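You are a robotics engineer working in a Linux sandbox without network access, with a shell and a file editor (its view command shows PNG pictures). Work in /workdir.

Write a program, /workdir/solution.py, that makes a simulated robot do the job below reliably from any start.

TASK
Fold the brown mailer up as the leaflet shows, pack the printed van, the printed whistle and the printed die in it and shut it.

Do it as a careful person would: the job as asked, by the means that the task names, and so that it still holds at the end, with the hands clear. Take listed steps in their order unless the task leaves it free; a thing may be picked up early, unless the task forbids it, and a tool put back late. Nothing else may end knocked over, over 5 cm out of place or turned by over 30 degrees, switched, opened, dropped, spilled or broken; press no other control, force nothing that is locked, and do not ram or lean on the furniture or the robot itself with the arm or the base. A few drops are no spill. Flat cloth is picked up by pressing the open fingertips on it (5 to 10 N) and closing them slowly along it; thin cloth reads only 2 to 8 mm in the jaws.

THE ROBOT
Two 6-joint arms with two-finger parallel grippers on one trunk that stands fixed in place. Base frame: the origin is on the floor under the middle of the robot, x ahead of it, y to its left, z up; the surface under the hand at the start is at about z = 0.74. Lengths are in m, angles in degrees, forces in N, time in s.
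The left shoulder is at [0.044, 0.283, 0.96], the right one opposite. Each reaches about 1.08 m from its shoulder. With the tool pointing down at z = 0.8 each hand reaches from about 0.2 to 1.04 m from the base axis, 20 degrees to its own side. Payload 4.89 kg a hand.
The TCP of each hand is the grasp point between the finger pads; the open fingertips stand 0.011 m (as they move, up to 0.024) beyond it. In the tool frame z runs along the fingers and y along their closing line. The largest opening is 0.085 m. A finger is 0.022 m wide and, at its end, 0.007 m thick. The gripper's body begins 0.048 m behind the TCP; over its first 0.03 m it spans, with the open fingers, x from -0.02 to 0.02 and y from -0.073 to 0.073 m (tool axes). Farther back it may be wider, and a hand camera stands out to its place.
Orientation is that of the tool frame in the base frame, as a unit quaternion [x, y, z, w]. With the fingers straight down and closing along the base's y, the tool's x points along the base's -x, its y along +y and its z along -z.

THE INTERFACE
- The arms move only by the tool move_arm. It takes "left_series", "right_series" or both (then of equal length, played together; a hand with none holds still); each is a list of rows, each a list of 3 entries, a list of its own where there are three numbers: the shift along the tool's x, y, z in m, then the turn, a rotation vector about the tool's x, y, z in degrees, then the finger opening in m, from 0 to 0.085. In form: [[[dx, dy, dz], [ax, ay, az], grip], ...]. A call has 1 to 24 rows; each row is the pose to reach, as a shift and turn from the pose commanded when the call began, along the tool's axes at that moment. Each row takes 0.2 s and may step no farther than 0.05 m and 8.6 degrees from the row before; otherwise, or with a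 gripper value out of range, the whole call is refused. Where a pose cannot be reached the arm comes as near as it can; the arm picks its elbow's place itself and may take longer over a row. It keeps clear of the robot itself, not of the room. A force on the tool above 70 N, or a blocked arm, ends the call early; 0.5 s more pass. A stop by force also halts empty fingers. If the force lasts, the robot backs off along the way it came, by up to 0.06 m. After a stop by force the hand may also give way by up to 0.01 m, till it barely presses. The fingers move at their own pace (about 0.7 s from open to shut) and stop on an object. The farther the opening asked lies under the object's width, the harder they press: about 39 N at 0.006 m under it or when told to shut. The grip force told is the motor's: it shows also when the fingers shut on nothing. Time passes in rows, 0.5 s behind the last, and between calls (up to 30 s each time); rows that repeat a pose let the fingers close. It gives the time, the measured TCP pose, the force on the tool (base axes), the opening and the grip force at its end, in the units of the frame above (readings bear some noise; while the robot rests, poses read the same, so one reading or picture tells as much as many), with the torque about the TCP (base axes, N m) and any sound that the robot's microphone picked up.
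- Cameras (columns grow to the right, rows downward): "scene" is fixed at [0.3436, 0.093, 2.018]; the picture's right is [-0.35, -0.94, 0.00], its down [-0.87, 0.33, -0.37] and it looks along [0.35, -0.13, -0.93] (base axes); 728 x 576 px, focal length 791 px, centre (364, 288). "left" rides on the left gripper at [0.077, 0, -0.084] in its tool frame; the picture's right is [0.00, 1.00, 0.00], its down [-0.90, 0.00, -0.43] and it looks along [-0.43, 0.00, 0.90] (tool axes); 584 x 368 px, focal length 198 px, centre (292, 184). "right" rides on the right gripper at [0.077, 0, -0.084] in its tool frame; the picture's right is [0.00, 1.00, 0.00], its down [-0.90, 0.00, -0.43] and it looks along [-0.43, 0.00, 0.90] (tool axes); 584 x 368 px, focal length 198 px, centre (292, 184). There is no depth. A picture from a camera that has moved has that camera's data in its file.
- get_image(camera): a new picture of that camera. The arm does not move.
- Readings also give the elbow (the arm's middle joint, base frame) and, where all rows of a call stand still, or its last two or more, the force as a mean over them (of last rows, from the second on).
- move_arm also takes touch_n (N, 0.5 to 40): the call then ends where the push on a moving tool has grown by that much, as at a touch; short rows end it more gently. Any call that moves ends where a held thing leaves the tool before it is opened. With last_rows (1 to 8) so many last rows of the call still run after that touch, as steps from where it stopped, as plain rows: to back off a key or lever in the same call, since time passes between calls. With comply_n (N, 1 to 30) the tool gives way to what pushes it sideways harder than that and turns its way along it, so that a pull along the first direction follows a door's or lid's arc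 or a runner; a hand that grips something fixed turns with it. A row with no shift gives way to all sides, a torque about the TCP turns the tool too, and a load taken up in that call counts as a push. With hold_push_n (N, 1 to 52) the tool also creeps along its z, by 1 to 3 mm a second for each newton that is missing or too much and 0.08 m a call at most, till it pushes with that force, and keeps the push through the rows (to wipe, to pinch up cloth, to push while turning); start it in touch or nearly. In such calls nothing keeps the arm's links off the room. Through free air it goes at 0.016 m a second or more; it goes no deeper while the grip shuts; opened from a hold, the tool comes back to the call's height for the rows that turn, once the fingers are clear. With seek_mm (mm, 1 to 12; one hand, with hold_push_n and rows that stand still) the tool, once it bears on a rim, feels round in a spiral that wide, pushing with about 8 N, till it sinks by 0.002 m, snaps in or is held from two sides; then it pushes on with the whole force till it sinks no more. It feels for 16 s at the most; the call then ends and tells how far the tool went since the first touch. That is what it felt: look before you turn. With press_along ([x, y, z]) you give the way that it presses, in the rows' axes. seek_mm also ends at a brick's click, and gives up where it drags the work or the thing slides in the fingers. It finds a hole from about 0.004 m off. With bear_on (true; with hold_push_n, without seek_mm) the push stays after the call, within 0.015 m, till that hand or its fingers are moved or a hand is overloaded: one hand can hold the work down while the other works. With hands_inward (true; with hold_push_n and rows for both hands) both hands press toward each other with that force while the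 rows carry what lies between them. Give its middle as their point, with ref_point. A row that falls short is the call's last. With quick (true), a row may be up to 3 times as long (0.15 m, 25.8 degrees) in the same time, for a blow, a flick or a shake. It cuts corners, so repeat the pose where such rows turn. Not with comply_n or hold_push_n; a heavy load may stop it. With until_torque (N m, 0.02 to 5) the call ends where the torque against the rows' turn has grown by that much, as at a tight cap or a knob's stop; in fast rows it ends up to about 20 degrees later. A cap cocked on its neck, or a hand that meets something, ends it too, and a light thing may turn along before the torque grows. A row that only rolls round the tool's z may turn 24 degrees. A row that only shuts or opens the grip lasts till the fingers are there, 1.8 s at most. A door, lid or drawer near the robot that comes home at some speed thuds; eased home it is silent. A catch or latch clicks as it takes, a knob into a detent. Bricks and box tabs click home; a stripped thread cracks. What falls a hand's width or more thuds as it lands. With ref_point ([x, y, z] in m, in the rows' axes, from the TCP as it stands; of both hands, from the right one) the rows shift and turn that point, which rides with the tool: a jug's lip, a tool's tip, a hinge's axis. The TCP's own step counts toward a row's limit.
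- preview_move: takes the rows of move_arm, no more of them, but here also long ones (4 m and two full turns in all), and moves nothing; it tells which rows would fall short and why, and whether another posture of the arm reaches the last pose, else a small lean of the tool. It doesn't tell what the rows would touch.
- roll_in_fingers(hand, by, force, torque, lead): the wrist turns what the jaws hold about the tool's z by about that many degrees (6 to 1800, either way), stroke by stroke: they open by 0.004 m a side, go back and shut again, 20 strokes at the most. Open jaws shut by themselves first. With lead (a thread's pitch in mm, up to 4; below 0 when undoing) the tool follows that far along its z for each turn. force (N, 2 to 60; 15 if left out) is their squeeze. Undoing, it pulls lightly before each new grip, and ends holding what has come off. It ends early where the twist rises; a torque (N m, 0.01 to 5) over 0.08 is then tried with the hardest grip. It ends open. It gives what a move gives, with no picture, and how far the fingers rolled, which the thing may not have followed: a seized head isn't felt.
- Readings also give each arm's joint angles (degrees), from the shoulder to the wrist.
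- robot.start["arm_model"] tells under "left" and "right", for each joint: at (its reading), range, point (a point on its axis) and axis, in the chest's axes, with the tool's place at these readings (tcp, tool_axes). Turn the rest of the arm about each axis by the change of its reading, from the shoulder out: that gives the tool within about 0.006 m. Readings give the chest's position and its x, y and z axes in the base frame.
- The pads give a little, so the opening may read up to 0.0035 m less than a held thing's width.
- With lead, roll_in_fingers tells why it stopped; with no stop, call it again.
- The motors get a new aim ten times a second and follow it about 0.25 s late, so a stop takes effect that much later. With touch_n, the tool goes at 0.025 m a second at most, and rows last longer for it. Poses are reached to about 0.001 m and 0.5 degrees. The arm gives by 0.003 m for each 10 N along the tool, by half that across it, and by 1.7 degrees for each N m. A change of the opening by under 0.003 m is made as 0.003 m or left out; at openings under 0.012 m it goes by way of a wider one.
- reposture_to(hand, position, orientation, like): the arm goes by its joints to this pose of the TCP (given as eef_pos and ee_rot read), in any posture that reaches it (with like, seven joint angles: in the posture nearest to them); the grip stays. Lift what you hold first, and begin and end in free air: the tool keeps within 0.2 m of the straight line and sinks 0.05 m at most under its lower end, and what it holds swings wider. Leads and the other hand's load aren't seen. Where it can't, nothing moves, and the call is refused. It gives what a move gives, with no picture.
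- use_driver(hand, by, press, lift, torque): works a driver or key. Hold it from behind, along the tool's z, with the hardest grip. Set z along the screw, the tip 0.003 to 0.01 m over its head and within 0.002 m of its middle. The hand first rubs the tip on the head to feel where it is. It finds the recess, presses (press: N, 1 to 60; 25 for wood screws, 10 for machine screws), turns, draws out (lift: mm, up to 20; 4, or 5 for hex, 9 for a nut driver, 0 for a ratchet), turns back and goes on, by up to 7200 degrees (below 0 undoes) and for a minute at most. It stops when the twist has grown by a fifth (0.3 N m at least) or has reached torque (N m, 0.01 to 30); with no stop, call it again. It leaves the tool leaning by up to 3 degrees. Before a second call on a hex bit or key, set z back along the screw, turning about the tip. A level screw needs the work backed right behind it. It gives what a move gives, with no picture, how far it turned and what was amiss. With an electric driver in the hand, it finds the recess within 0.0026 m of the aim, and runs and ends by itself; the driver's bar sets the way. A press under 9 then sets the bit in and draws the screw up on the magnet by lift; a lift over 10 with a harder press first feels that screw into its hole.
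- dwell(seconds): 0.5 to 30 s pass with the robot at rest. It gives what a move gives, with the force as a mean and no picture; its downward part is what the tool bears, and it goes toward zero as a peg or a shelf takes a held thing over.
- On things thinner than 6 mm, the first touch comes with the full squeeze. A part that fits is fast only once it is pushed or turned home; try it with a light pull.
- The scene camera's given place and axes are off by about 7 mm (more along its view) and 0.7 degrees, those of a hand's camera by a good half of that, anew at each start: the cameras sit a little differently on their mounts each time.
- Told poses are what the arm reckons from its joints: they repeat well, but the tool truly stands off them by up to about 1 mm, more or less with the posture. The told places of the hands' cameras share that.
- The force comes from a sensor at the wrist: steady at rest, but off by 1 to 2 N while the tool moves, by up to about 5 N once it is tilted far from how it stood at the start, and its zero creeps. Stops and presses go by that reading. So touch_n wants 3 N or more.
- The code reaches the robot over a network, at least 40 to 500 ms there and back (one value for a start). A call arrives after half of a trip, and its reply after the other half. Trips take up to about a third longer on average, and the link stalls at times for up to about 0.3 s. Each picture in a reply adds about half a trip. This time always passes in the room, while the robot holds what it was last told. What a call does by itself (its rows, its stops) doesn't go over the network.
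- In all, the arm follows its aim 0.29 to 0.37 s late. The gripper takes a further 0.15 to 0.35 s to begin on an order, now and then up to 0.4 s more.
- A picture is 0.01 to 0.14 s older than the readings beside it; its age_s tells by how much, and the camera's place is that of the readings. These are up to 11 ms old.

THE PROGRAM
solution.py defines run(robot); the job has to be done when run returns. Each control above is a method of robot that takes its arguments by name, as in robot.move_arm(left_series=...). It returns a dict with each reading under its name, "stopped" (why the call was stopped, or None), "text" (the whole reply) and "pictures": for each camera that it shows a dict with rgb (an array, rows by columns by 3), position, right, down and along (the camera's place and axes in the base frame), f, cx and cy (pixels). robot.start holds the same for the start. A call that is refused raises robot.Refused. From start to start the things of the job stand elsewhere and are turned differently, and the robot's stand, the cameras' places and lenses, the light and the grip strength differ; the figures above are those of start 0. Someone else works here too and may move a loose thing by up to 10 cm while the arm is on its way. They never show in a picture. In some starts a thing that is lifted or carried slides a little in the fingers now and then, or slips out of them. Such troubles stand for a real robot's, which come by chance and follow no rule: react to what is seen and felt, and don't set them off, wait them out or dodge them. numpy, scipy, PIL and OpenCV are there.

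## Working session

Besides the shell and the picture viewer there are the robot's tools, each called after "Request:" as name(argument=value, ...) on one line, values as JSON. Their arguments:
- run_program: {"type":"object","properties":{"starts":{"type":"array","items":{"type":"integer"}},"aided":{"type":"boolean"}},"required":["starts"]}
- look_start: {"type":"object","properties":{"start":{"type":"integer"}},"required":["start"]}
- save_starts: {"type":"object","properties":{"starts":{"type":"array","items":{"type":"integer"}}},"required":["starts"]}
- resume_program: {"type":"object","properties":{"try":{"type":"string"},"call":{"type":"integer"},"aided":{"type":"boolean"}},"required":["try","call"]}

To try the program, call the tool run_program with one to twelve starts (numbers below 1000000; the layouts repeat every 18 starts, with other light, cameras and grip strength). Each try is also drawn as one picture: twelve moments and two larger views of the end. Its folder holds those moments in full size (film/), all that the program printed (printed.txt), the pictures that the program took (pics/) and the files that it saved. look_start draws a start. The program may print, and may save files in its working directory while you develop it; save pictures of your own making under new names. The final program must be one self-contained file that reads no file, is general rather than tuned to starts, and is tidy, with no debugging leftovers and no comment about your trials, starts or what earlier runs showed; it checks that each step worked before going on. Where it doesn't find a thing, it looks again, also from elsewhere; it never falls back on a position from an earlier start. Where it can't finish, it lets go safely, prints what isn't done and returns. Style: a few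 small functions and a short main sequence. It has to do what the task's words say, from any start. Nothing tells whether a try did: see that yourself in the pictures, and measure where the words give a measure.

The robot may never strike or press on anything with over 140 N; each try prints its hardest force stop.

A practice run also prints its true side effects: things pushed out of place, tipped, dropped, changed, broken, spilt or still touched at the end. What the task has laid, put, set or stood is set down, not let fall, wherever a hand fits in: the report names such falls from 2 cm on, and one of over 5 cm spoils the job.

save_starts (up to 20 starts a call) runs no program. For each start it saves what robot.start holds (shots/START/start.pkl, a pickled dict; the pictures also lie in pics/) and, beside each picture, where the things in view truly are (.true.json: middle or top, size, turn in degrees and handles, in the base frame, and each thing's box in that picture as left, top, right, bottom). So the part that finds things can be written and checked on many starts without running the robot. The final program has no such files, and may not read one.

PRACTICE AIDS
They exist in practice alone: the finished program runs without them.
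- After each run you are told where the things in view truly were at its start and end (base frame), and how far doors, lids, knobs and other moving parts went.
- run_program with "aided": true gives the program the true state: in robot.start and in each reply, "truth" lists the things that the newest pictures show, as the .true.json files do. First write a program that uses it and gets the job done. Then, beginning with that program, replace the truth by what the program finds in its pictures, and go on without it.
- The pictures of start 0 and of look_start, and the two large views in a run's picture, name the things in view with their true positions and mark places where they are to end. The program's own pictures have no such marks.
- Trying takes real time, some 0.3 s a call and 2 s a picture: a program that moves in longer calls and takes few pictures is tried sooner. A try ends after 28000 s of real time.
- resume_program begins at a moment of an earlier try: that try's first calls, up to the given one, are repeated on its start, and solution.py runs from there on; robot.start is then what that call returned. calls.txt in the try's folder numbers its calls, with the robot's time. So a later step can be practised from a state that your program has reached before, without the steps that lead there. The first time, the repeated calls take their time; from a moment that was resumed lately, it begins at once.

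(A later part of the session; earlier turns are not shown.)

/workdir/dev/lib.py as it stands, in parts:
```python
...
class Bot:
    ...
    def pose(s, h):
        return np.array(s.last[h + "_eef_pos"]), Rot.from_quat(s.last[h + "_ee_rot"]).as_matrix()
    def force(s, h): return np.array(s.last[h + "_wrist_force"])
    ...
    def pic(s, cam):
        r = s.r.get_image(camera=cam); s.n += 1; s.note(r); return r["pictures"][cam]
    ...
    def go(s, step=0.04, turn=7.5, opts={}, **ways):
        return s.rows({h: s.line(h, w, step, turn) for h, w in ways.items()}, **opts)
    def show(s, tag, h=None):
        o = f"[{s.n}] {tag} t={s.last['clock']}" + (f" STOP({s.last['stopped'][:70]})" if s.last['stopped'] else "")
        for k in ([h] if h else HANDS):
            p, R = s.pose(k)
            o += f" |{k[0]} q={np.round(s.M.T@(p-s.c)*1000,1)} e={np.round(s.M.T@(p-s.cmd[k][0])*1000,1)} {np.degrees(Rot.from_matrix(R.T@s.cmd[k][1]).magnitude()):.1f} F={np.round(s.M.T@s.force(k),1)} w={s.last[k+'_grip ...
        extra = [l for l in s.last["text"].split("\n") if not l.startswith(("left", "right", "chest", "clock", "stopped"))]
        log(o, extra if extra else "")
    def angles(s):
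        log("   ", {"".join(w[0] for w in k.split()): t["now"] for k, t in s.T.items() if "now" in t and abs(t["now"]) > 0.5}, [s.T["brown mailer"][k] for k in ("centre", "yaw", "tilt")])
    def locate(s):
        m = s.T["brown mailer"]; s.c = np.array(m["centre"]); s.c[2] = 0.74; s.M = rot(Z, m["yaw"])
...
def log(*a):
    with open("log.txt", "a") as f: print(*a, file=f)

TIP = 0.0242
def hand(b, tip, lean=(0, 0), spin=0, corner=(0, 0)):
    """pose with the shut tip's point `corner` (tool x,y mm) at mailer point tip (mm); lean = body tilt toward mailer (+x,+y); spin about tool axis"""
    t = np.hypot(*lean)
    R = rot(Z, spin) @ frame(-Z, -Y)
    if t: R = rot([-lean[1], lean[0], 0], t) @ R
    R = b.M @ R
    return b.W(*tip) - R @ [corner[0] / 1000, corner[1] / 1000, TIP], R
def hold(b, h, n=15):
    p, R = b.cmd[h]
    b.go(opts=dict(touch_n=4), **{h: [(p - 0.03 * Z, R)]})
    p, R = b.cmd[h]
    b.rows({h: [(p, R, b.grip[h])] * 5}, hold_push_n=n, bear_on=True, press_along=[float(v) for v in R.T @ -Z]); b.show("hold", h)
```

```bash
cd /workdir && R=$(ls -d runs/* | tail -1); cat $R/log.txt
```

```text
[1] above t=3.1 |l q=[-58.7  31.1  34.2] e=[0.1 0.2 0.2] 0.3 F=[-0.4 -0.2  1.7] w=0.0 |r q=[  44.9 -125.2   34.4] e=[-0.1 -0.2  0.2] 0.2 F=[-0.3  0.2  0.6] w=0.0 
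[3] hold t=6.2 |l q=[-59.1  30.8  25.4] e=[0. 0. 0.] 0.0 F=[-0.7 -4.5 14.9] w=0.0 
[4] down t=7.4 |r q=[  45.7 -124.8   25.1] e=[ 0.7 -0.3  0.9] 0.3 F=[-0.3 -0.1  0.6] w=0.0 
[5] edge t=9.1 |r q=[  45.2 -118.8   24.5] e=[ 0.2 -1.8  0.3] 0.0 F=[ 0.9 -3.4  0.9] w=0.0 
[6] th15 t=11.4 |r q=[  45.  -115.9   39.8] e=[-0.  -0.4  0.7] 0.3 F=[-0.4 -0.6  0.6] w=0.0 
[7] th30 t=13.8 |r q=[  45.3 -110.9   54.1] e=[ 0.3 -0.7  1.1] 0.3 F=[-0.4 -0.5 -0.1] w=0.0 
    {'fw': 1.1} [[0.765, 0.027, 0.741], -88.0, 0]
[9] th45 t=16.2 |r q=[  44.9 -102.3   64.2] e=[-0.1 -0.6  0.3] 0.3 F=[-0.6 -0.9  0.3] w=0.0 
[10] th60 t=18.6 |r q=[ 45.  -91.6  70.5] e=[ 0.  -0.6  0.5] 0.3 F=[-0.1 -0.5  0.3] w=0.0 
    {'fw': 1.1} [[0.765, 0.027, 0.741], -88.0, 0]
    {'fw': 1.1} [[0.765, 0.027, 0.741], -88.0, 0]
    {'fw': 1.0} [[0.765, 0.027, 0.741], -88.0, 0]
[16] th16 t=35.5 |r q=[  45.  -115.7   40.9] e=[-0.  -0.5  0.9] 0.3 F=[-0.  -0.5  0. ] w=0.0 
[17] th31 t=37.8 |r q=[  45.1 -110.3   54.8] e=[ 0.1 -0.5  1. ] 0.3 F=[-0.6 -0.1  0. ] w=0.0 
[18] th46 t=40.1 |r q=[  45.5 -101.6   64.6] e=[ 0.5 -0.6  0.2] 0.3 F=[ 0.3 -0.1  0.7] w=0.0 
[19] th61 t=42.5 |r q=[ 44.7 -90.7  71.1] e=[-0.3 -0.5  0.8] 0.3 F=[-0.6 -0.4  0.4] w=0.0 
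[20] th76 t=44.8 |r q=[ 45.  -77.1  73.4] e=[-0.  -0.7  0.6] 0.3 F=[-0.3  0.2 -0.2] w=0.0 
[21] th90 t=47.0 |r q=[ 45.3 -63.1  72.5] e=[ 0.3 -0.6  0.8] 0.3 F=[-0.9 -1.1  0.3] w=0.0 
    {'fw': 0.7} [[0.765, 0.027, 0.741], -88.0, 0]
    {'fw': 0.7} [[0.765, 0.027, 0.741], -88.0, 0]
    {'fw': 0.7} [[0.765, 0.027, 0.741], -88.0, 0]
[27] th15 t=65.0 |r q=[  44.9 -116.    40. ] e=[-0.1 -0.5  0.9] 0.3 F=[-0.1 -0.5  0. ] w=0.0 
[28] th30 t=67.3 |r q=[  45.  -110.7   53.5] e=[-0.  -0.5  0.5] 0.3 F=[ 0.2 -0.5  0.1] w=0.0 
[29] th45 t=69.7 |r q=[  45.3 -102.4   64.7] e=[ 0.3 -0.7  0.8] 0.3 F=[-0.5 -0.3 -0.3] w=0.0 
[30] th60 t=72.0 |r q=[ 45.3 -91.1  70.5] e=[ 0.3 -0.1  0.5] 0.3 F=[-0.2 -0.5 -0.1] w=0.0 
[31] th75 t=74.4 |r q=[ 45.  -77.9  73.3] e=[ 0.  -0.6  0.6] 0.3 F=[ 0.2 -0.4  0.6] w=0.0 
[32] th90 t=76.7 |r q=[ 45.  -63.3  72.6] e=[ 0.  -0.8  0.9] 0.3 F=[-0.1 -0.3  0.1] w=0.0 
[33] th105 t=79.0 |r q=[ 45.  -51.4  72.8] e=[ 0.  -1.2  0.8] 0.3 F=[-0.3 -0.2  0.9] w=0.0 
[34] th110 t=80.6 |r q=[ 44.8 -46.8  71.5] e=[-0.2 -0.6  0.7] 0.3 F=[-0.8 -0.4  0.2] w=0.0 
    {} [[0.765, 0.027, 0.741], -88.0, 0]
    {} [[0.765, 0.027, 0.741], -88.0, 0]
    {} [[0.765, 0.027, 0.741], -88.0, 0]
[40] th15 t=99.5 |r q=[  44.7 -116.3   39.8] e=[-0.3 -0.8  0.7] 0.3 F=[-0.3 -0.4  0.4] w=0.0 
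[41] th30 t=101.8 |r q=[  44.9 -111.2   53.7] e=[-0.1 -1.   0.7] 0.3 F=[-0.  -0.4  0.1] w=0.0 
[42] th45 t=104.1 |r q=[  44.8 -102.1   64. ] e=[-0.2 -0.4  0.1] 0.3 F=[ 0.1 -0.1  0. ] w=0.0 
[43] th60 t=106.5 |r q=[ 45.3 -91.8  70.5] e=[ 0.3 -0.8  0.5] 0.3 F=[-0.2 -0.7  0.6] w=0.0 
[44] th75 t=108.8 |r q=[ 45.1 -77.9  73.1] e=[ 0.1 -0.6  0.4] 0.3 F=[-0.  -0.3  0.6] w=0.0 
[45] th90 t=111.2 |r q=[ 44.8 -63.5  72.3] e=[-0.2 -1.   0.6] 0.3 F=[-0.4 -0.7  0.4] w=0.0 
[46] th105 t=113.5 |r q=[ 45.4 -51.1  73.4] e=[ 0.4 -0.9  1.4] 0.3 F=[-0.3 -0.1  0.2] w=0.0 
[47] th120 t=115.8 |r q=[ 45.5 -39.1  68.3] e=[ 0.5 -0.6  0.7] 0.3 F=[-0.1 -0.7  0.7] w=0.0 
[48] th130 t=117.8 |r q=[ 45.  -32.3  63.9] e=[ 0.  -0.7  0.8] 0.3 F=[-0.2 -0.5  0. ] w=0.0 
    {} [[0.765, 0.027, 0.741], -88.0, 0]
    {} [[0.765, 0.027, 0.741], -88.0, 0]
    {} [[0.765, 0.027, 0.741], -88.0, 0]
[54] th15 t=137.5 |r q=[  45.1 -116.3   39.4] e=[ 0.1 -0.8  0.3] 0.3 F=[-0.2 -0.1  0.2] w=0.0 
[55] th30 t=139.8 |r q=[  45.  -111.    53.6] e=[-0.  -0.8  0.6] 0.3 F=[-0.2 -0.5  0.3] w=0.0 
[56] th45 t=142.2 |r q=[  45.  -102.5   64. ] e=[ 0.  -0.8  0.1] 0.3 F=[-0.4 -0.5  0.2] w=0.0 
[57] th60 t=144.5 |r q=[ 44.7 -91.9  70.6] e=[-0.3 -0.8  0.6] 0.3 F=[ 0.1 -0.1  0.5] w=0.0 
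[58] th75 t=146.8 |r q=[ 44.9 -78.2  73.3] e=[-0.1 -0.9  0.6] 0.3 F=[-0.6 -0.3  0.6] w=0.0 
[59] th90 t=149.2 |r q=[ 44.8 -63.7  72.6] e=[-0.2 -1.2  0.9] 0.3 F=[-0.  -0.5  0.7] w=0.0 
[60] th105 t=151.5 |r q=[ 45.5 -51.2  72.7] e=[ 0.5 -1.   0.7] 0.3 F=[-0.4 -0.4  0.5] w=0.0 
[61] th120 t=153.9 |r q=[ 45.1 -40.2  68.4] e=[ 0.1 -1.6  0.8] 0.3 F=[-0.7 -0.6  0.7] w=0.0 
[62] th135 t=156.3 |r q=[ 45.  -29.2  61. ] e=[-0.  -0.7  0.7] 0.3 F=[0.1 0.1 0.4] w=0.0 
[63] th150 t=158.6 |r q=[ 45.2 -21.4  52.2] e=[ 0.2 -0.8  1.5] 0.3 F=[-0.3  0.   0.4] w=0.0 
    {} [[0.765, 0.027, 0.741], -88.0, 0]
    {} [[0.765, 0.027, 0.741], -88.0, 0]
    {} [[0.765, 0.027, 0.741], -88.0, 0]
    {} [[0.765, 0.027, 0.741], -88.0, 0]
```

```bash
cd /workdir && cat > dev/e3.py <<'E'
def wall_tip(th, L=57, push=3.5):
    a = np.radians(th)
    if th <= 90:
        return (L - push * np.clip((70 - th) / 30, 0, 1)) * np.cos(a) + 1.5 * np.sin(a), max(0, L * np.sin(a) - 10 * max(0, (th - 40) / 50))
    r = L - 10
    return r * np.cos(a) + 1.5 * np.sin(a), 1.5 + r * np.sin(a) - 1.5 * np.cos(a)
def run(robot):
    b = Bot(robot); b.locate(); W = b.W
    H = lambda *a, **k: hand(b, *a, **k)
    b.go(left=[(*H((25, 30, 60), (-35, 15)), 0), H((25, 30, 15), (-35, 15))], right=[(*H((25, -130, 100)), 0), H((25, -125, 10))]); b.show("above")
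    hold(b, "left", 25)
    def P(th):
        d, z = wall_tip(th); return H((25, -51.5 - d, z), corner=(-11, 0))
    b.go(right=[H((25, -115, -0.3), corner=(-11, 0))] * 2); b.show("down", "right")
    b.go(right=[P(0)] * 2, step=0.002); b.show("edge")
    th0 = 0
    for top in (30, 60, 90, 110, 130, 150):
        for th in range(th0, top, 15):
            b.go(right=[P(t) for t in range(th, min(top, th + 15) + 1, 3)] + [P(min(top, th + 15))] * 2); b.show(f"th{min(top, th + 15)}", "right")
        b.pic("right"); b.angles()
        if b.T["front wall"]["now"] < 10: return
        if top == 30: th0 = 30; continue
        b.go(right=[P(t) for t in range(top, 19, -5)]); b.pic("right"); b.angles()
        robot.dwell(seconds=10); b.pic("right"); b.angles()
        th0 = int(b.T["front wall"]["now"])
        b.go(right=[P(t) for t in range(20, th0 + 1, 5)] + [P(max(th0, 20))])
    b.pic("scene"); b.pic("left"); b.angles()
E
cat dev/lib.py dev/e3.py > solution.py
```

```text
(no output)
```

Request:
run_program(starts=[11], aided=true)

```text
start 11: the program ran to its end; ended at 14 s after 8 calls; force stops 0; side effects: mailer is still touched; picture: runs/005_start11/film.png
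truly, at the start (base frame, m): brown mailer middle [0.763, 0.027, 0.741], turned -89.0 degrees; printed van middle [0.847, -0.341, 0.75], turned -175.0 degrees; brown mailer inside top [0.767, 0.027, 0.743], turned -89.0 degrees; printed whistle middle [0.988, -0.289, 0.748], turned -148.0 degrees; printed die middle [0.934, 0.219, 0.75], turned 23.0 degrees; brown mailer left front ear middle [0.682, 0.128, 0.741], turned to -0.0 degrees (shut 90.0, open 0.0); brown mailer left inner wall middle [0.759, 0.204, 0.741], turned to -0.0 degrees (shut 90.0, open 0.0); brown mailer left wall top middle [0.76, 0.172, 0.741], turned to -0.0 degrees (shut 90.0, open 0.0); nozzle middle [0.775, 0.335, 0.761], turned -90.0 degrees; brown mailer left outer wall middle [0.761, 0.14, 0.741], turned to -0.0 degrees (shut 90.0, open 0.0); nozzle holder middle [0.771, 0.335, 0.749], turned -90.0 degrees; brown mailer right inner wall middle [0.768, -0.149, 0.741], turned to -0.0 degrees (shut 90.0, open 0.0); brown mailer front wall middle [0.683, 0.025, 0.741], turned to 0.0 degrees (shut 90.0, open 0.0); brown mailer right wall top middle [0.767, -0.118, 0.741], turned to -0.0 degrees (shut 90.0, open 0.0); brown mailer left back ear middle [0.84, 0.132, 0.741], turned to 0.0 degrees (shut 90.0, open 0.0); silicone sock middle [0.715, 0.47, 0.757], turned 0.0 degrees
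truly, at the end (base frame, m): brown mailer middle [0.766, 0.027, 0.741], turned -89.0 degrees; printed van middle [0.847, -0.341, 0.75], turned -175.0 degrees; brown mailer inside top [0.77, 0.027, 0.743], turned -89.0 degrees; printed whistle middle [0.988, -0.289, 0.748], turned -148.0 degrees; printed die middle [0.934, 0.219, 0.75], turned 23.0 degrees; brown mailer back wall middle [0.846, 0.029, 0.742], turned to 0.2 degrees (shut 90.0, open 0.0); brown mailer front wall middle [0.685, 0.025, 0.742], turned to -0.0 degrees (shut 90.0, open 0.0); brown mailer right front ear middle [0.689, -0.077, 0.741], turned to 0.0 degrees (shut 90.0, open 0.0); brown mailer right back ear middle [0.847, -0.073, 0.742], turned to 0.0 degrees (shut 90.0, open 0.0); brown mailer right outer wall middle [0.768, -0.085, 0.742], turned to 0.0 degrees (shut 90.0, open 0.0); brown mailer left back ear middle [0.842, 0.131, 0.742], turned to 0.0 degrees (shut 90.0, open 0.0); brown mailer lid middle [0.925, 0.031, 0.742], turned to -0.0 degrees (shut 90.0, open 0.0); brown mailer left outer wall middle [0.763, 0.14, 0.742], turned to 0.0 degrees (shut 90.0, open 0.0); brown mailer right wall top middle [0.769, -0.118, 0.742], turned to -0.0 degrees (shut 90.0, open 0.0); brown mailer left front ear middle [0.684, 0.128, 0.742], turned to -0.0 degrees (shut 90.0, open 0.0); brown mailer right lid wing middle [0.928, -0.062, 0.742], turned to -0.0 degrees (shut 90.0, open 0.0)
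truly, parts that move: brown mailer left front ear turns from 90 (shut) to 0 (open) degrees: -0 at the start, -0 to -0 on the way, -0 at the end; brown mailer left inner wall turns from 90 (shut) to 0 (open) degrees: -0 at the start, -0 to -0 on the way, -0 at the end; brown mailer left wall top turns from 90 (shut) to 0 (open) degrees: -0 at the start, -0 to -0 on the way, -0 at the end; brown mailer left outer wall turns from 90 (shut) to 0 (open) degrees: -0 at the start, -0 to -0 on the way, 0 at the end; brown mailer right inner wall turns from 90 (shut) to 0 (open) degrees: -0 at the start, -0 to -0 on the way, -0 at the end; brown mailer front wall turns from 90 (shut) to 0 (open) degrees: 0 at the start, 0 to 0 on the way, -0 at the end; brown mailer right wall top turns from 90 (shut) to 0 (open) degrees: -0 at the start, -0 to -0 on the way, -0 at the end; brown mailer left back ear turns from 90 (shut) to 0 (open) degrees: 0 at the start, 0 to 0 on the way, 0 at the end
```

```bash
cd /workdir && R=$(ls -d runs/* | tail -1); cat $R/log.txt
```

```text
[1] above t=3.1 |l q=[11.2 35.7 33.8] e=[-0.1 -0.2 -0.2] 0.3 F=[0.  0.1 1.8] w=0.0 |r q=[  25.  -124.8   34.1] e=[ 0.   0.2 -0.1] 0.1 F=[-0.5  0.2  0.2] w=0.0 
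[3] hold t=6.2 |l q=[11.1 35.9 25.2] e=[0. 0. 0.] 0.0 F=[-1.9 -8.5 24.6] w=0.0 
[4] down t=7.4 |r q=[  24.8 -126.    24.4] e=[-0.2  0.   0.5] 0.2 F=[0.  0.1 0.5] w=0.0 
[5] edge t=9.5 |l q=[11.  37.3 25.2] e=[-0.2  1.4  0. ] 0.3 F=[-1.3 -4.7 25.1] w=0.0 |r q=[  24.9 -118.    24.8] e=[-0.1 -2.   0.6] 0.3 F=[ 0.2 -5.7  0.4] w=0.0 
[6] th15 t=11.9 |r q=[  24.4 -114.9   39.5] e=[-0.6 -0.4  0.5] 0.2 F=[-1.1 -0.3  0. ] w=0.0 
[7] th30 t=14.2 |r q=[  24.6 -109.8   53. ] e=[-0.4 -0.3  0.3] 0.2 F=[ 0.2 -0.4  0. ] w=0.0 
    {} [[0.766, 0.027, 0.741], -89.0, 0]
```

```bash
cd /workdir && cat > dev/e4.py <<'E'
def run(robot):
    b = Bot(robot); b.locate(); W = b.W
    H = lambda *a, **k: hand(b, *a, **k)
    b.go(left=[(*H((25, 30, 60), (-35, 15)), 0), H((25, 30, 15), (-35, 15))], right=[(*H((25, -130, 100)), 0), H((25, -125, 10))]); b.show("above")
    hold(b, "left", 25)
    for lean, push in ((0, 6), (-8, 6)):
        b.locate()
        P = lambda y, z: H((25, y, z), (0, lean), corner=(-11, 0))
        z0 = 22 * np.sin(np.radians(-lean)) * 0.8
        if lean: z0 = 0.8; P = lambda y, z: H((25, y, z), (0, -lean), corner=(-11, 0))
        b.go(right=[P(-120, 30), P(-115, z0 - 0.3), P(-115, z0 - 0.3)]); b.show("down", "right")
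        b.go(right=[P(-108.5 + push, z0 - 0.3)] * 2, step=0.002); b.show("edge")
        for z in (1, 2, 3, 4, 6, 8, 12):
            b.go(right=[P(-108.5 + push + z * z / 114, z)] * 3); b.show(f"z{z}", "right")
            if z in (3, 6, 12): b.pic("right"); b.angles()
        b.go(right=[P(-130, 30)])
E
cat dev/lib.py dev/e4.py > solution.py
```

```text
(no output)
```

Request:
run_program(starts=[11], aided=true)

```text
start 11: the program ran to its end; ended at 35 s after 29 calls; force stops 0; side effects: mailer is still touched; picture: runs/006_start11/film.png
truly, at the start (base frame, m): brown mailer middle [0.763, 0.027, 0.741], turned -89.0 degrees; printed van middle [0.847, -0.341, 0.75], turned -175.0 degrees; brown mailer inside top [0.767, 0.027, 0.743], turned -89.0 degrees; printed whistle middle [0.988, -0.289, 0.748], turned -148.0 degrees; printed die middle [0.934, 0.219, 0.75], turned 23.0 degrees; brown mailer left front ear middle [0.682, 0.128, 0.741], turned to -0.0 degrees (shut 90.0, open 0.0); brown mailer left inner wall middle [0.759, 0.204, 0.741], turned to -0.0 degrees (shut 90.0, open 0.0); brown mailer left wall top middle [0.76, 0.172, 0.741], turned to -0.0 degrees (shut 90.0, open 0.0); nozzle middle [0.775, 0.335, 0.761], turned -90.0 degrees; brown mailer left outer wall middle [0.761, 0.14, 0.741], turned to -0.0 degrees (shut 90.0, open 0.0); nozzle holder middle [0.771, 0.335, 0.749], turned -90.0 degrees; brown mailer right inner wall middle [0.768, -0.149, 0.741], turned to -0.0 degrees (shut 90.0, open 0.0); brown mailer front wall middle [0.683, 0.025, 0.741], turned to 0.0 degrees (shut 90.0, open 0.0); brown mailer right wall top middle [0.767, -0.118, 0.741], turned to -0.0 degrees (shut 90.0, open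 0.0); brown mailer left back ear middle [0.84, 0.132, 0.741], turned to 0.0 degrees (shut 90.0, open 0.0); silicone sock middle [0.715, 0.47, 0.757], turned 0.0 degrees
truly, at the end (base frame, m): brown mailer middle [0.769, 0.028, 0.741], turned -89.0 degrees; printed van middle [0.847, -0.341, 0.75], turned -175.0 degrees; brown mailer inside top [0.773, 0.028, 0.743], turned -89.0 degrees; printed whistle middle [0.988, -0.289, 0.748], turned -148.0 degrees; printed die middle [0.934, 0.219, 0.75], turned 23.0 degrees; brown mailer back wall middle [0.849, 0.03, 0.742], turned to 0.1 degrees (shut 90.0, open 0.0); brown mailer front wall middle [0.689, 0.026, 0.742], turned to -0.0 degrees (shut 90.0, open 0.0); brown mailer right back ear middle [0.85, -0.073, 0.742], turned to 0.1 degrees (shut 90.0, open 0.0); brown mailer right outer wall middle [0.772, -0.085, 0.742], turned to 0.2 degrees (shut 90.0, open 0.0); brown mailer right front ear middle [0.692, -0.076, 0.741], turned to 0.0 degrees (shut 90.0, open 0.0); brown mailer left back ear middle [0.845, 0.132, 0.742], turned to 0.0 degrees (shut 90.0, open 0.0); brown mailer lid middle [0.928, 0.032, 0.742], turned to -0.1 degrees (shut 90.0, open 0.0); brown mailer left outer wall middle [0.766, 0.14, 0.742], turned to 0.0 degrees (shut 90.0, open 0.0); brown mailer right wall top middle [0.772, -0.117, 0.742], turned to -0.0 degrees (shut 90.0, open 0.0); brown mailer left front ear middle [0.687, 0.128, 0.742], turned to 0.0 degrees (shut 90.0, open 0.0); brown mailer right lid wing middle [0.931, -0.061, 0.742], turned to -0.0 degrees (shut 90.0, open 0.0)
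truly, parts that move: brown mailer left front ear turns from 90 (shut) to 0 (open) degrees: -0 at the start, -0 to -0 on the way, 0 at the end; brown mailer left inner wall turns from 90 (shut) to 0 (open) degrees: -0 at the start, -0 to -0 on the way, -0 at the end; brown mailer left wall top turns from 90 (shut) to 0 (open) degrees: -0 at the start, -0 to -0 on the way, -0 at the end; brown mailer left outer wall turns from 90 (shut) to 0 (open) degrees: -0 at the start, -0 to -0 on the way, 0 at the end; brown mailer right inner wall turns from 90 (shut) to 0 (open) degrees: -0 at the start, -0 to -0 on the way, -0 at the end; brown mailer front wall turns from 90 (shut) to 0 (open) degrees: 0 at the start, 0 to 9.6 on the way, -0 at the end; brown mailer right wall top turns from 90 (shut) to 0 (open) degrees: -0 at the start, -0 to -0 on the way, -0 at the end; brown mailer left back ear turns from 90 (shut) to 0 (open) degrees: 0 at the start, 0 to 0 on the way, 0 at the end
```

```bash
cd /workdir && R=$(ls -d runs/* | tail -1); cat $R/log.txt
```

```text
[1] above t=3.2 |l q=[11.2 35.8 33.7] e=[-0.1 -0.1 -0.3] 0.3 F=[-0.2 -0.3  1.4] w=0.0 |r q=[  24.6 -125.    34.7] e=[-0.4 -0.   0.5] 0.1 F=[0.  0.  0.3] w=0.0 
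[3] hold t=6.3 |l q=[10.8 36.1 25. ] e=[0. 0. 0.] 0.0 F=[-1.9 -8.8 24.5] w=0.0 
[4] down t=7.6 |r q=[  24.2 -126.9   24.9] e=[-0.8 -0.9  1. ] 0.2 F=[-0.4  0.1  0.3] w=0.0 
[5] edge t=10.0 |l q=[10.8 37.4 25. ] e=[-0.1  2.3  0. ] 0.6 F=[ 0.7 -0.3 23.7] w=0.0 |r q=[  24.4 -117.5   25. ] e=[-0.6 -4.   1.1] 0.4 F=[  0.8 -10.9   4.2] w=0.0 
[6] z1 t=11.3 |r q=[  24.3 -117.3   25.2] e=[-0.7 -3.8  0. ] 0.5 F=[ 0.  -8.9  0.4] w=0.0 
[7] z2 t=12.7 |r q=[  24.4 -117.2   25.4] e=[-0.6 -3.8 -0.8] 0.5 F=[ 0.2 -9.2  0.4] w=0.0 
[8] z3 t=14.0 |r q=[  24.3 -117.    26.5] e=[-0.7 -3.6 -0.7] 0.5 F=[ 0.1 -9.  -0.1] w=0.0 
    {'fw': 1.5} [[0.767, 0.027, 0.741], -89.0, 0]
[10] z4 t=15.4 |r q=[  24.3 -116.9   27.6] e=[-0.7 -3.6 -0.6] 0.5 F=[-0.6 -8.6 -0.3] w=0.0 
[11] z6 t=16.8 |r q=[  24.2 -116.4   29.7] e=[-0.8 -3.3 -0.5] 0.5 F=[-0.5 -8.3 -0.7] w=0.0 
    {'fw': 4.6} [[0.767, 0.027, 0.741], -89.0, 0]
[13] z8 t=18.2 |r q=[  24.6 -116.4   31.7] e=[-0.4 -3.5 -0.5] 0.5 F=[-0.4 -7.2 -0.8] w=0.0 
[14] z12 t=19.6 |r q=[  24.4 -115.7   35.5] e=[-0.6 -3.5 -0.7] 0.5 F=[-0. -8. -1.] w=0.0 
    {'fw': 9.0, 'bw': 0.6} [[0.767, 0.027, 0.742], -89.0, 1]
[17] down t=22.1 |r q=[  24.6 -123.3   26.2] e=[-0.4 -0.8  0.2] 0.2 F=[-0.2 -0.3  0.7] w=0.0 
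[18] edge t=24.5 |l q=[10.4 35.6 25. ] e=[-0.3  3.5  0. ] 1.0 F=[ 0.9  3.6 24.7] w=0.0 |r q=[  24.3 -115.2   26.8] e=[-0.7 -5.2  0.8] 0.9 F=[  1.  -14.1   2.5] w=0.0 
[19] z1 t=25.9 |r q=[  24.2 -115.    26.8] e=[-0.8 -5.   0.3] 0.9 F=[  0.6 -13.5   2.3] w=0.0 
[20] z2 t=27.2 |r q=[  24.1 -115.    26.9] e=[-0.9 -5.  -0.6] 0.8 F=[  0.7 -12.1   0.3] w=0.0 
[21] z3 t=28.5 |r q=[  24.1 -114.9   27.8] e=[-0.9 -5.  -0.7] 0.8 F=[  0.5 -11.8   0.3] w=0.0 
    {'fw': 1.0} [[0.768, 0.028, 0.741], -89.0, 0]
[23] z4 t=30.0 |r q=[  24.1 -114.7   28.8] e=[-0.9 -4.9 -0.7] 0.7 F=[ -1.  -10.3   0.3] w=0.0 
[24] z6 t=31.3 |r q=[  23.9 -114.8   30.5] e=[-1.1 -5.1 -1. ] 0.8 F=[  0.8 -11.6   0.2] w=0.0 
    {'fw': 3.8} [[0.769, 0.028, 0.741], -89.0, 0]
[26] z8 t=32.8 |r q=[  24.1 -114.3   32.2] e=[-0.9 -4.9 -1.3] 0.9 F=[ -0.2 -13.3   0.1] w=0.0 
[27] z12 t=34.1 |r q=[  24.3 -113.7   36.4] e=[-0.7 -5.  -1.1] 0.8 F=[  0.1 -12.7  -0.5] w=0.0 
    {'fw': 9.6} [[0.769, 0.028, 0.742], -89.0, 0]
```

```bash
cd /workdir && sed -i 's/push=3.5/push=7/; s/(25, 30, /(25, 22, /g; s/hold(b, "left", 25)/hold(b, "left", 35)/; s/range(th0, top, 15)/range(th0, top, 20)/; s/th + 15/th + 20/g; s/th, min(top, th + 20) + 1, 3/th, min(top, th + 20) + 1, 4/; s/(70 - th) \/ 30/(75 - th) \/ 40/' dev/e3.py && cat dev/lib.py dev/e3.py > solution.py
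```

```text
(no output)
```

Request:
run_program(starts=[11], aided=true)

```text
start 11: the program ran to its end; ended at 15 s after 8 calls; force stops 0; side effects: mailer is still touched; picture: runs/007_start11/film.png
truly, at the start (base frame, m): brown mailer middle [0.763, 0.027, 0.741], turned -89.0 degrees; printed van middle [0.847, -0.341, 0.75], turned -175.0 degrees; brown mailer inside top [0.767, 0.027, 0.743], turned -89.0 degrees; printed whistle middle [0.988, -0.289, 0.748], turned -148.0 degrees; printed die middle [0.934, 0.219, 0.75], turned 23.0 degrees; brown mailer left front ear middle [0.682, 0.128, 0.741], turned to -0.0 degrees (shut 90.0, open 0.0); brown mailer left inner wall middle [0.759, 0.204, 0.741], turned to -0.0 degrees (shut 90.0, open 0.0); brown mailer left wall top middle [0.76, 0.172, 0.741], turned to -0.0 degrees (shut 90.0, open 0.0); nozzle middle [0.775, 0.335, 0.761], turned -90.0 degrees; brown mailer left outer wall middle [0.761, 0.14, 0.741], turned to -0.0 degrees (shut 90.0, open 0.0); nozzle holder middle [0.771, 0.335, 0.749], turned -90.0 degrees; brown mailer right inner wall middle [0.768, -0.149, 0.741], turned to -0.0 degrees (shut 90.0, open 0.0); brown mailer front wall middle [0.683, 0.025, 0.741], turned to 0.0 degrees (shut 90.0, open 0.0); brown mailer right wall top middle [0.767, -0.118, 0.741], turned to -0.0 degrees (shut 90.0, open 0.0); brown mailer left back ear middle [0.84, 0.132, 0.741], turned to 0.0 degrees (shut 90.0, open 0.0); silicone sock middle [0.715, 0.47, 0.757], turned 0.0 degrees
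truly, at the end (base frame, m): brown mailer middle [0.768, 0.027, 0.741], turned -88.0 degrees; printed van middle [0.847, -0.341, 0.75], turned -175.0 degrees; brown mailer inside top [0.772, 0.027, 0.743], turned -88.0 degrees; printed whistle middle [0.988, -0.289, 0.748], turned -148.0 degrees; printed die middle [0.934, 0.219, 0.75], turned 23.0 degrees; brown mailer back wall middle [0.848, 0.029, 0.741], turned to 0.1 degrees (shut 90.0, open 0.0); brown mailer front wall middle [0.687, 0.025, 0.742], turned to -0.0 degrees (shut 90.0, open 0.0); brown mailer right front ear middle [0.691, -0.078, 0.742], turned to 0.0 degrees (shut 90.0, open 0.0); brown mailer right back ear middle [0.849, -0.073, 0.742], turned to 0.1 degrees (shut 90.0, open 0.0); brown mailer right outer wall middle [0.771, -0.086, 0.741], turned to 0.0 degrees (shut 90.0, open 0.0); brown mailer left back ear middle [0.844, 0.131, 0.742], turned to 0.0 degrees (shut 90.0, open 0.0); brown mailer left outer wall middle [0.764, 0.139, 0.742], turned to 0.0 degrees (shut 90.0, open 0.0); brown mailer lid middle [0.927, 0.031, 0.742], turned to -0.0 degrees (shut 90.0, open 0.0); brown mailer right wall top middle [0.772, -0.118, 0.742], turned to -0.0 degrees (shut 90.0, open 0.0); brown mailer left front ear middle [0.686, 0.127, 0.742], turned to -0.0 degrees (shut 90.0, open 0.0); brown mailer right lid wing middle [0.93, -0.062, 0.742], turned to -0.0 degrees (shut 90.0, open 0.0)
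truly, parts that move: brown mailer left front ear turns from 90 (shut) to 0 (open) degrees: -0 at the start, -0 to -0 on the way, -0 at the end; brown mailer left inner wall turns from 90 (shut) to 0 (open) degrees: -0 at the start, -0 to -0 on the way, -0 at the end; brown mailer left wall top turns from 90 (shut) to 0 (open) degrees: -0 at the start, -0 to -0 on the way, -0 at the end; brown mailer left outer wall turns from 90 (shut) to 0 (open) degrees: -0 at the start, -0 to -0 on the way, 0 at the end; brown mailer right inner wall turns from 90 (shut) to 0 (open) degrees: -0 at the start, -0 to -0 on the way, -0 at the end; brown mailer front wall turns from 90 (shut) to 0 (open) degrees: 0 at the start, 0 to 15.2 on the way, -0 at the end; brown mailer right wall top turns from 90 (shut) to 0 (open) degrees: -0 at the start, -0 to -0 on the way, -0 at the end; brown mailer left back ear turns from 90 (shut) to 0 (open) degrees: 0 at the start, 0 to 0 on the way, 0 at the end
```

```bash
cd /workdir && R=$(ls -d runs/* | tail -1); cat $R/log.txt
```

```text
[1] above t=3.1 |l q=[11.1 28.1 34.1] e=[-0.2  0.2  0.1] 0.2 F=[0.1 0.1 1.6] w=0.0 |r q=[  24.8 -125.    34.8] e=[-0.2  0.   0.6] 0.1 F=[-0.5  0.2  0.3] w=0.0 
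[3] hold t=6.2 |l q=[10.3 28.1 24.8] e=[0. 0. 0.] 0.0 F=[ -2.7 -12.5  34.7] w=0.0 
[4] down t=8.3 |r q=[  24.4 -125.7   24.6] e=[-0.6  0.3  0.7] 0.2 F=[-0.4  0.1  0.4] w=0.0 
[5] edge t=10.6 |l q=[10.6 31.4 24.7] e=[ 0.4  3.3 -0.1] 0.7 F=[-1.8 -3.5 34.2] w=0.0 |r q=[  24.7 -115.8   24.3] e=[-0.3 -3.3  0.1] 0.5 F=[ -0.3 -10.5   1.7] w=0.0 
[6] th20 t=12.9 |r q=[  24.6 -112.9   41.9] e=[-0.4 -2.9 -1.8] 0.5 F=[-0.  -8.2 -1.6] w=0.0 
[7] th30 t=14.7 |r q=[  24.9 -106.4   53.2] e=[-0.1  0.2  0.5] 0.2 F=[ 0.1 -0.2  0.7] w=0.0 
    {} [[0.768, 0.027, 0.741], -88.0, 0]
```

```bash
cd /workdir && cat > dev/e5.py <<'E'
def run(robot):
    b = Bot(robot); b.locate(); W = b.W
    H = lambda *a, **k: hand(b, *a, **k)
    for nm, d in (("back", (1, 0)), ("side", (0, 1))):
        for a in (0, 10, 20, 30, 45, 60):
            if nm == "side" and a == 0: continue
            lean = (d[0] * a, d[1] * a)
            if nm == "side": P = lambda z: H((260, -70, z), (a, 0), spin=-90 + 180)
            else: P = lambda z: H((260, -70, z), (a, 0))
            if a == 0 or (nm == "side" and a == 10): b.go(right=[(*P(120), 0)])
            b.go(right=[P(25), P(14)])
            b.go(right=[P(-5)], step=0.001, opts=dict(touch_n=3))
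            p, R = b.pose("right")
            log(nm, a, "tip centre z", round((p + R[:, 2] * TIP)[2] * 1000 - 740, 2), b.force("right"), round(np.degrees(np.arccos(-R[2, 2])), 1))
            b.go(right=[P(25)])
E
cat dev/lib.py dev/e5.py > solution.py
```

```text
(no output)
```

Request:
run_program(starts=[11])

```text
start 11: the program crashed; ended at 0 s after 0 calls; force stops 0; side effects: none; picture: runs/008_start11/film.png
truly, at the start (base frame, m): brown mailer middle [0.763, 0.027, 0.741], turned -89.0 degrees; printed van middle [0.847, -0.341, 0.75], turned -175.0 degrees; brown mailer inside top [0.767, 0.027, 0.743], turned -89.0 degrees; printed whistle middle [0.988, -0.289, 0.748], turned -148.0 degrees; printed die middle [0.934, 0.219, 0.75], turned 23.0 degrees; brown mailer left front ear middle [0.682, 0.128, 0.741], turned to -0.0 degrees (shut 90.0, open 0.0); brown mailer left inner wall middle [0.759, 0.204, 0.741], turned to -0.0 degrees (shut 90.0, open 0.0); brown mailer left wall top middle [0.76, 0.172, 0.741], turned to -0.0 degrees (shut 90.0, open 0.0); nozzle middle [0.775, 0.335, 0.761], turned -90.0 degrees; brown mailer left outer wall middle [0.761, 0.14, 0.741], turned to -0.0 degrees (shut 90.0, open 0.0); nozzle holder middle [0.771, 0.335, 0.749], turned -90.0 degrees; brown mailer right inner wall middle [0.768, -0.149, 0.741], turned to -0.0 degrees (shut 90.0, open 0.0); brown mailer front wall middle [0.683, 0.025, 0.741], turned to 0.0 degrees (shut 90.0, open 0.0); brown mailer right wall top middle [0.767, -0.118, 0.741], turned to -0.0 degrees (shut 90.0, open 0.0); brown mailer left back ear middle [0.84, 0.132, 0.741], turned to 0.0 degrees (shut 90.0, open 0.0); silicone sock middle [0.715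, 0.47, 0.757], turned 0.0 degrees
truly, at the end (base frame, m): brown mailer middle [0.763, 0.027, 0.741], turned -89.0 degrees; printed van middle [0.847, -0.341, 0.75], turned -175.0 degrees; brown mailer inside top [0.767, 0.027, 0.743], turned -89.0 degrees; printed whistle middle [0.988, -0.289, 0.748], turned -148.0 degrees; printed die middle [0.934, 0.219, 0.75], turned 23.0 degrees; brown mailer left front ear middle [0.682, 0.128, 0.741], turned to -0.0 degrees (shut 90.0, open 0.0); brown mailer left inner wall middle [0.759, 0.204, 0.741], turned to -0.0 degrees (shut 90.0, open 0.0); brown mailer left wall top middle [0.76, 0.172, 0.741], turned to -0.0 degrees (shut 90.0, open 0.0); nozzle middle [0.775, 0.335, 0.761], turned -90.0 degrees; brown mailer left outer wall middle [0.761, 0.14, 0.741], turned to -0.0 degrees (shut 90.0, open 0.0); nozzle holder middle [0.771, 0.335, 0.749], turned -90.0 degrees; brown mailer right inner wall middle [0.768, -0.149, 0.741], turned to -0.0 degrees (shut 90.0, open 0.0); brown mailer front wall middle [0.683, 0.025, 0.741], turned to 0.0 degrees (shut 90.0, open 0.0); brown mailer right wall top middle [0.767, -0.118, 0.741], turned to -0.0 degrees (shut 90.0, open 0.0); brown mailer left back ear middle [0.84, 0.132, 0.741], turned to 0.0 degrees (shut 90.0, open 0.0); silicone sock middle [0.715, 0.47, 0.757], turned 0.0 degrees
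truly, parts that move: brown mailer left front ear turns from 90 (shut) to 0 (open) degrees: -0 at the start, -0 to -0 on the way, -0 at the end; brown mailer left inner wall turns from 90 (shut) to 0 (open) degrees: -0 at the start, -0 to -0 on the way, -0 at the end; brown mailer left wall top turns from 90 (shut) to 0 (open) degrees: -0 at the start, -0 to -0 on the way, -0 at the end; brown mailer left outer wall turns from 90 (shut) to 0 (open) degrees: -0 at the start, -0 to -0 on the way, -0 at the end; brown mailer right inner wall turns from 90 (shut) to 0 (open) degrees: -0 at the start, -0 to -0 on the way, -0 at the end; brown mailer front wall turns from 90 (shut) to 0 (open) degrees: 0 at the start, 0 to 0 on the way, 0 at the end; brown mailer right wall top turns from 90 (shut) to 0 (open) degrees: -0 at the start, -0 to -0 on the way, -0 at the end; brown mailer left back ear turns from 90 (shut) to 0 (open) degrees: 0 at the start, 0 to 0 on the way, 0 at the end
Traceback (most recent call last):
  File "solution.py", line 85, in run
    b = Bot(robot); b.locate(); W = b.W
                    ~~~~~~~~^^
  File "solution.py", line 65, in locate
    m = s.T["brown mailer"]; s.c = np.array(m["centre"]); s.c[2] = 0.74; s.M = rot(Z, m["yaw"])
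        ~~~^^^^^^^^^^^^^^^^
KeyError: 'brown mailer'
```

Request:
run_program(starts=[11], aided=true)

```text
start 11: the program ran to its end; ended at 65 s after 35 calls; force stops 0; side effects: none; picture: runs/009_start11/film.png
truly, at the start (base frame, m): brown mailer middle [0.763, 0.027, 0.741], turned -89.0 degrees; printed van middle [0.847, -0.341, 0.75], turned -175.0 degrees; brown mailer inside top [0.767, 0.027, 0.743], turned -89.0 degrees; printed whistle middle [0.988, -0.289, 0.748], turned -148.0 degrees; printed die middle [0.934, 0.219, 0.75], turned 23.0 degrees; brown mailer left front ear middle [0.682, 0.128, 0.741], turned to -0.0 degrees (shut 90.0, open 0.0); brown mailer left inner wall middle [0.759, 0.204, 0.741], turned to -0.0 degrees (shut 90.0, open 0.0); brown mailer left wall top middle [0.76, 0.172, 0.741], turned to -0.0 degrees (shut 90.0, open 0.0); nozzle middle [0.775, 0.335, 0.761], turned -90.0 degrees; brown mailer left outer wall middle [0.761, 0.14, 0.741], turned to -0.0 degrees (shut 90.0, open 0.0); nozzle holder middle [0.771, 0.335, 0.749], turned -90.0 degrees; brown mailer right inner wall middle [0.768, -0.149, 0.741], turned to -0.0 degrees (shut 90.0, open 0.0); brown mailer front wall middle [0.683, 0.025, 0.741], turned to 0.0 degrees (shut 90.0, open 0.0); brown mailer right wall top middle [0.767, -0.118, 0.741], turned to -0.0 degrees (shut 90.0, open 0.0); brown mailer left back ear middle [0.84, 0.132, 0.741], turned to 0.0 degrees (shut 90.0, open 0.0); silicone sock middle [0.715, 0.47, 0.757], turned 0.0 degrees
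truly, at the end (base frame, m): brown mailer middle [0.763, 0.027, 0.741], turned -89.0 degrees; printed van middle [0.847, -0.341, 0.75], turned -175.0 degrees; brown mailer inside top [0.767, 0.027, 0.743], turned -89.0 degrees; printed whistle middle [0.988, -0.289, 0.748], turned -148.0 degrees; printed die middle [0.934, 0.219, 0.75], turned 23.0 degrees; brown mailer right inner wall middle [0.768, -0.149, 0.741], turned to -0.0 degrees (shut 90.0, open 0.0); brown mailer right wall top middle [0.767, -0.118, 0.741], turned to -0.0 degrees (shut 90.0, open 0.0); brown mailer right front ear middle [0.687, -0.077, 0.741], turned to -0.0 degrees (shut 90.0, open 0.0); brown mailer right outer wall middle [0.766, -0.085, 0.741], turned to -0.0 degrees (shut 90.0, open 0.0); brown mailer right back ear middle [0.845, -0.073, 0.741], turned to 0.0 degrees (shut 90.0, open 0.0); brown mailer left front ear middle [0.682, 0.128, 0.741], turned to -0.0 degrees (shut 90.0, open 0.0); brown mailer left inner wall middle [0.759, 0.204, 0.741], turned to -0.0 degrees (shut 90.0, open 0.0); brown mailer front wall middle [0.683, 0.025, 0.741], turned to 0.0 degrees (shut 90.0, open 0.0); brown mailer left wall top middle [0.76, 0.172, 0.741], turned to -0.0 degrees (shut 90.0, open 0.0); nozzle middle [0.775, 0.335, 0.761], turned -90.0 degrees; brown mailer left outer wall middle [0.761, 0.14, 0.741], turned to -0.0 degrees (shut 90.0, open 0.0)
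truly, parts that move: brown mailer left front ear turns from 90 (shut) to 0 (open) degrees: -0 at the start, -0 to -0 on the way, -0 at the end; brown mailer left inner wall turns from 90 (shut) to 0 (open) degrees: -0 at the start, -0 to -0 on the way, -0 at the end; brown mailer left wall top turns from 90 (shut) to 0 (open) degrees: -0 at the start, -0 to -0 on the way, -0 at the end; brown mailer left outer wall turns from 90 (shut) to 0 (open) degrees: -0 at the start, -0 to -0 on the way, -0 at the end; brown mailer right inner wall turns from 90 (shut) to 0 (open) degrees: -0 at the start, -0 to -0 on the way, -0 at the end; brown mailer front wall turns from 90 (shut) to 0 (open) degrees: 0 at the start, 0 to 0 on the way, 0 at the end; brown mailer right wall top turns from 90 (shut) to 0 (open) degrees: -0 at the start, -0 to -0 on the way, -0 at the end; brown mailer left back ear turns from 90 (shut) to 0 (open) degrees: 0 at the start, 0 to 0 on the way, 0 at the end
```

```bash
cd /workdir && R=$(ls -d runs/* | tail -1); cat $R/log.txt
```

```text
back 0 tip centre z -0.1 [ 0.1 -0.1  1.1] 0.2
back 10 tip centre z 0.78 [-0.4  0.2  1.7] 10.1
back 20 tip centre z 1.36 [0.1 0.  1.4] 20.0
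back 30 tip centre z 2.1 [-0.3  0.5  2.1] 29.8
back 45 tip centre z 3.4 [0.  0.3 1.7] 45.0
back 60 tip centre z 10.64 [-0.6  0.   2.1] 60.1
side 10 tip centre z 2.08 [0.5 0.6 1.6] 10.2
side 20 tip centre z 3.53 [0.1 0.1 1.7] 19.8
side 30 tip centre z 5.44 [-0.1  0.1  1.5] 30.0
side 45 tip centre z 8.06 [-0.1  0.3  2. ] 45.3
side 60 tip centre z 15.59 [0.3 0.  1.3] 57.5
```

```bash
cd /workdir && cat > dev/rect.py <<'E'
import numpy as np, cv2, pickle, json
def proj(p, P):
    d = P - p["position"]; w = d @ p["along"]
    return np.stack([p["cx"] + p["f"] * (d @ p["right"]) / w, p["cy"] + p["f"] * (d @ p["down"]) / w], -1)
def top(p, x0=0.5, x1=1.2, y0=-0.6, y1=0.6, res=0.002, z=0.74):
    xs = np.arange(x1, x0, -res); ys = np.arange(y1, y0, -res)
    Yg, Xg = np.meshgrid(ys, xs); uv = proj(p, np.dstack([Xg, Yg, np.full_like(Xg, z)])).astype(np.float32) - 0.5
    return cv2.remap(p["rgb"], uv[..., 0], uv[..., 1], cv2.INTER_CUBIC)
if __name__ == "__main__":
    ims = []
    for s in (0, 2, 5, 7, 12, 16):
        p = pickle.load(open(f"shots/{s}/start.pkl", "rb"))["pictures"]["scene"]
        im = top(p).copy()
        for x in np.arange(0.5, 1.2, 0.1):
            r = int(round((1.2 - x) / 0.002)); im[min(r, 349), ::4] = (255, 255, 0); cv2.putText(im, f"{x:.1f}", (0, r - 2), 0, 0.35, (255, 255, 0))
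        for y in np.arange(-0.5, 0.6, 0.1):
            r = int(round((0.6 - y) / 0.002)); im[::4, r] = (255, 255, 0); cv2.putText(im, f"{y:.1f}", (r, 345), 0, 0.35, (255, 255, 0))
        ims.append(im[:350, :600])
    cv2.imwrite("v/a.png", np.vstack([np.hstack(ims[i:i + 2]) for i in (0, 2, 4)])[..., ::-1])
E
python3 dev/rect.py
```

```text
(no output)
```

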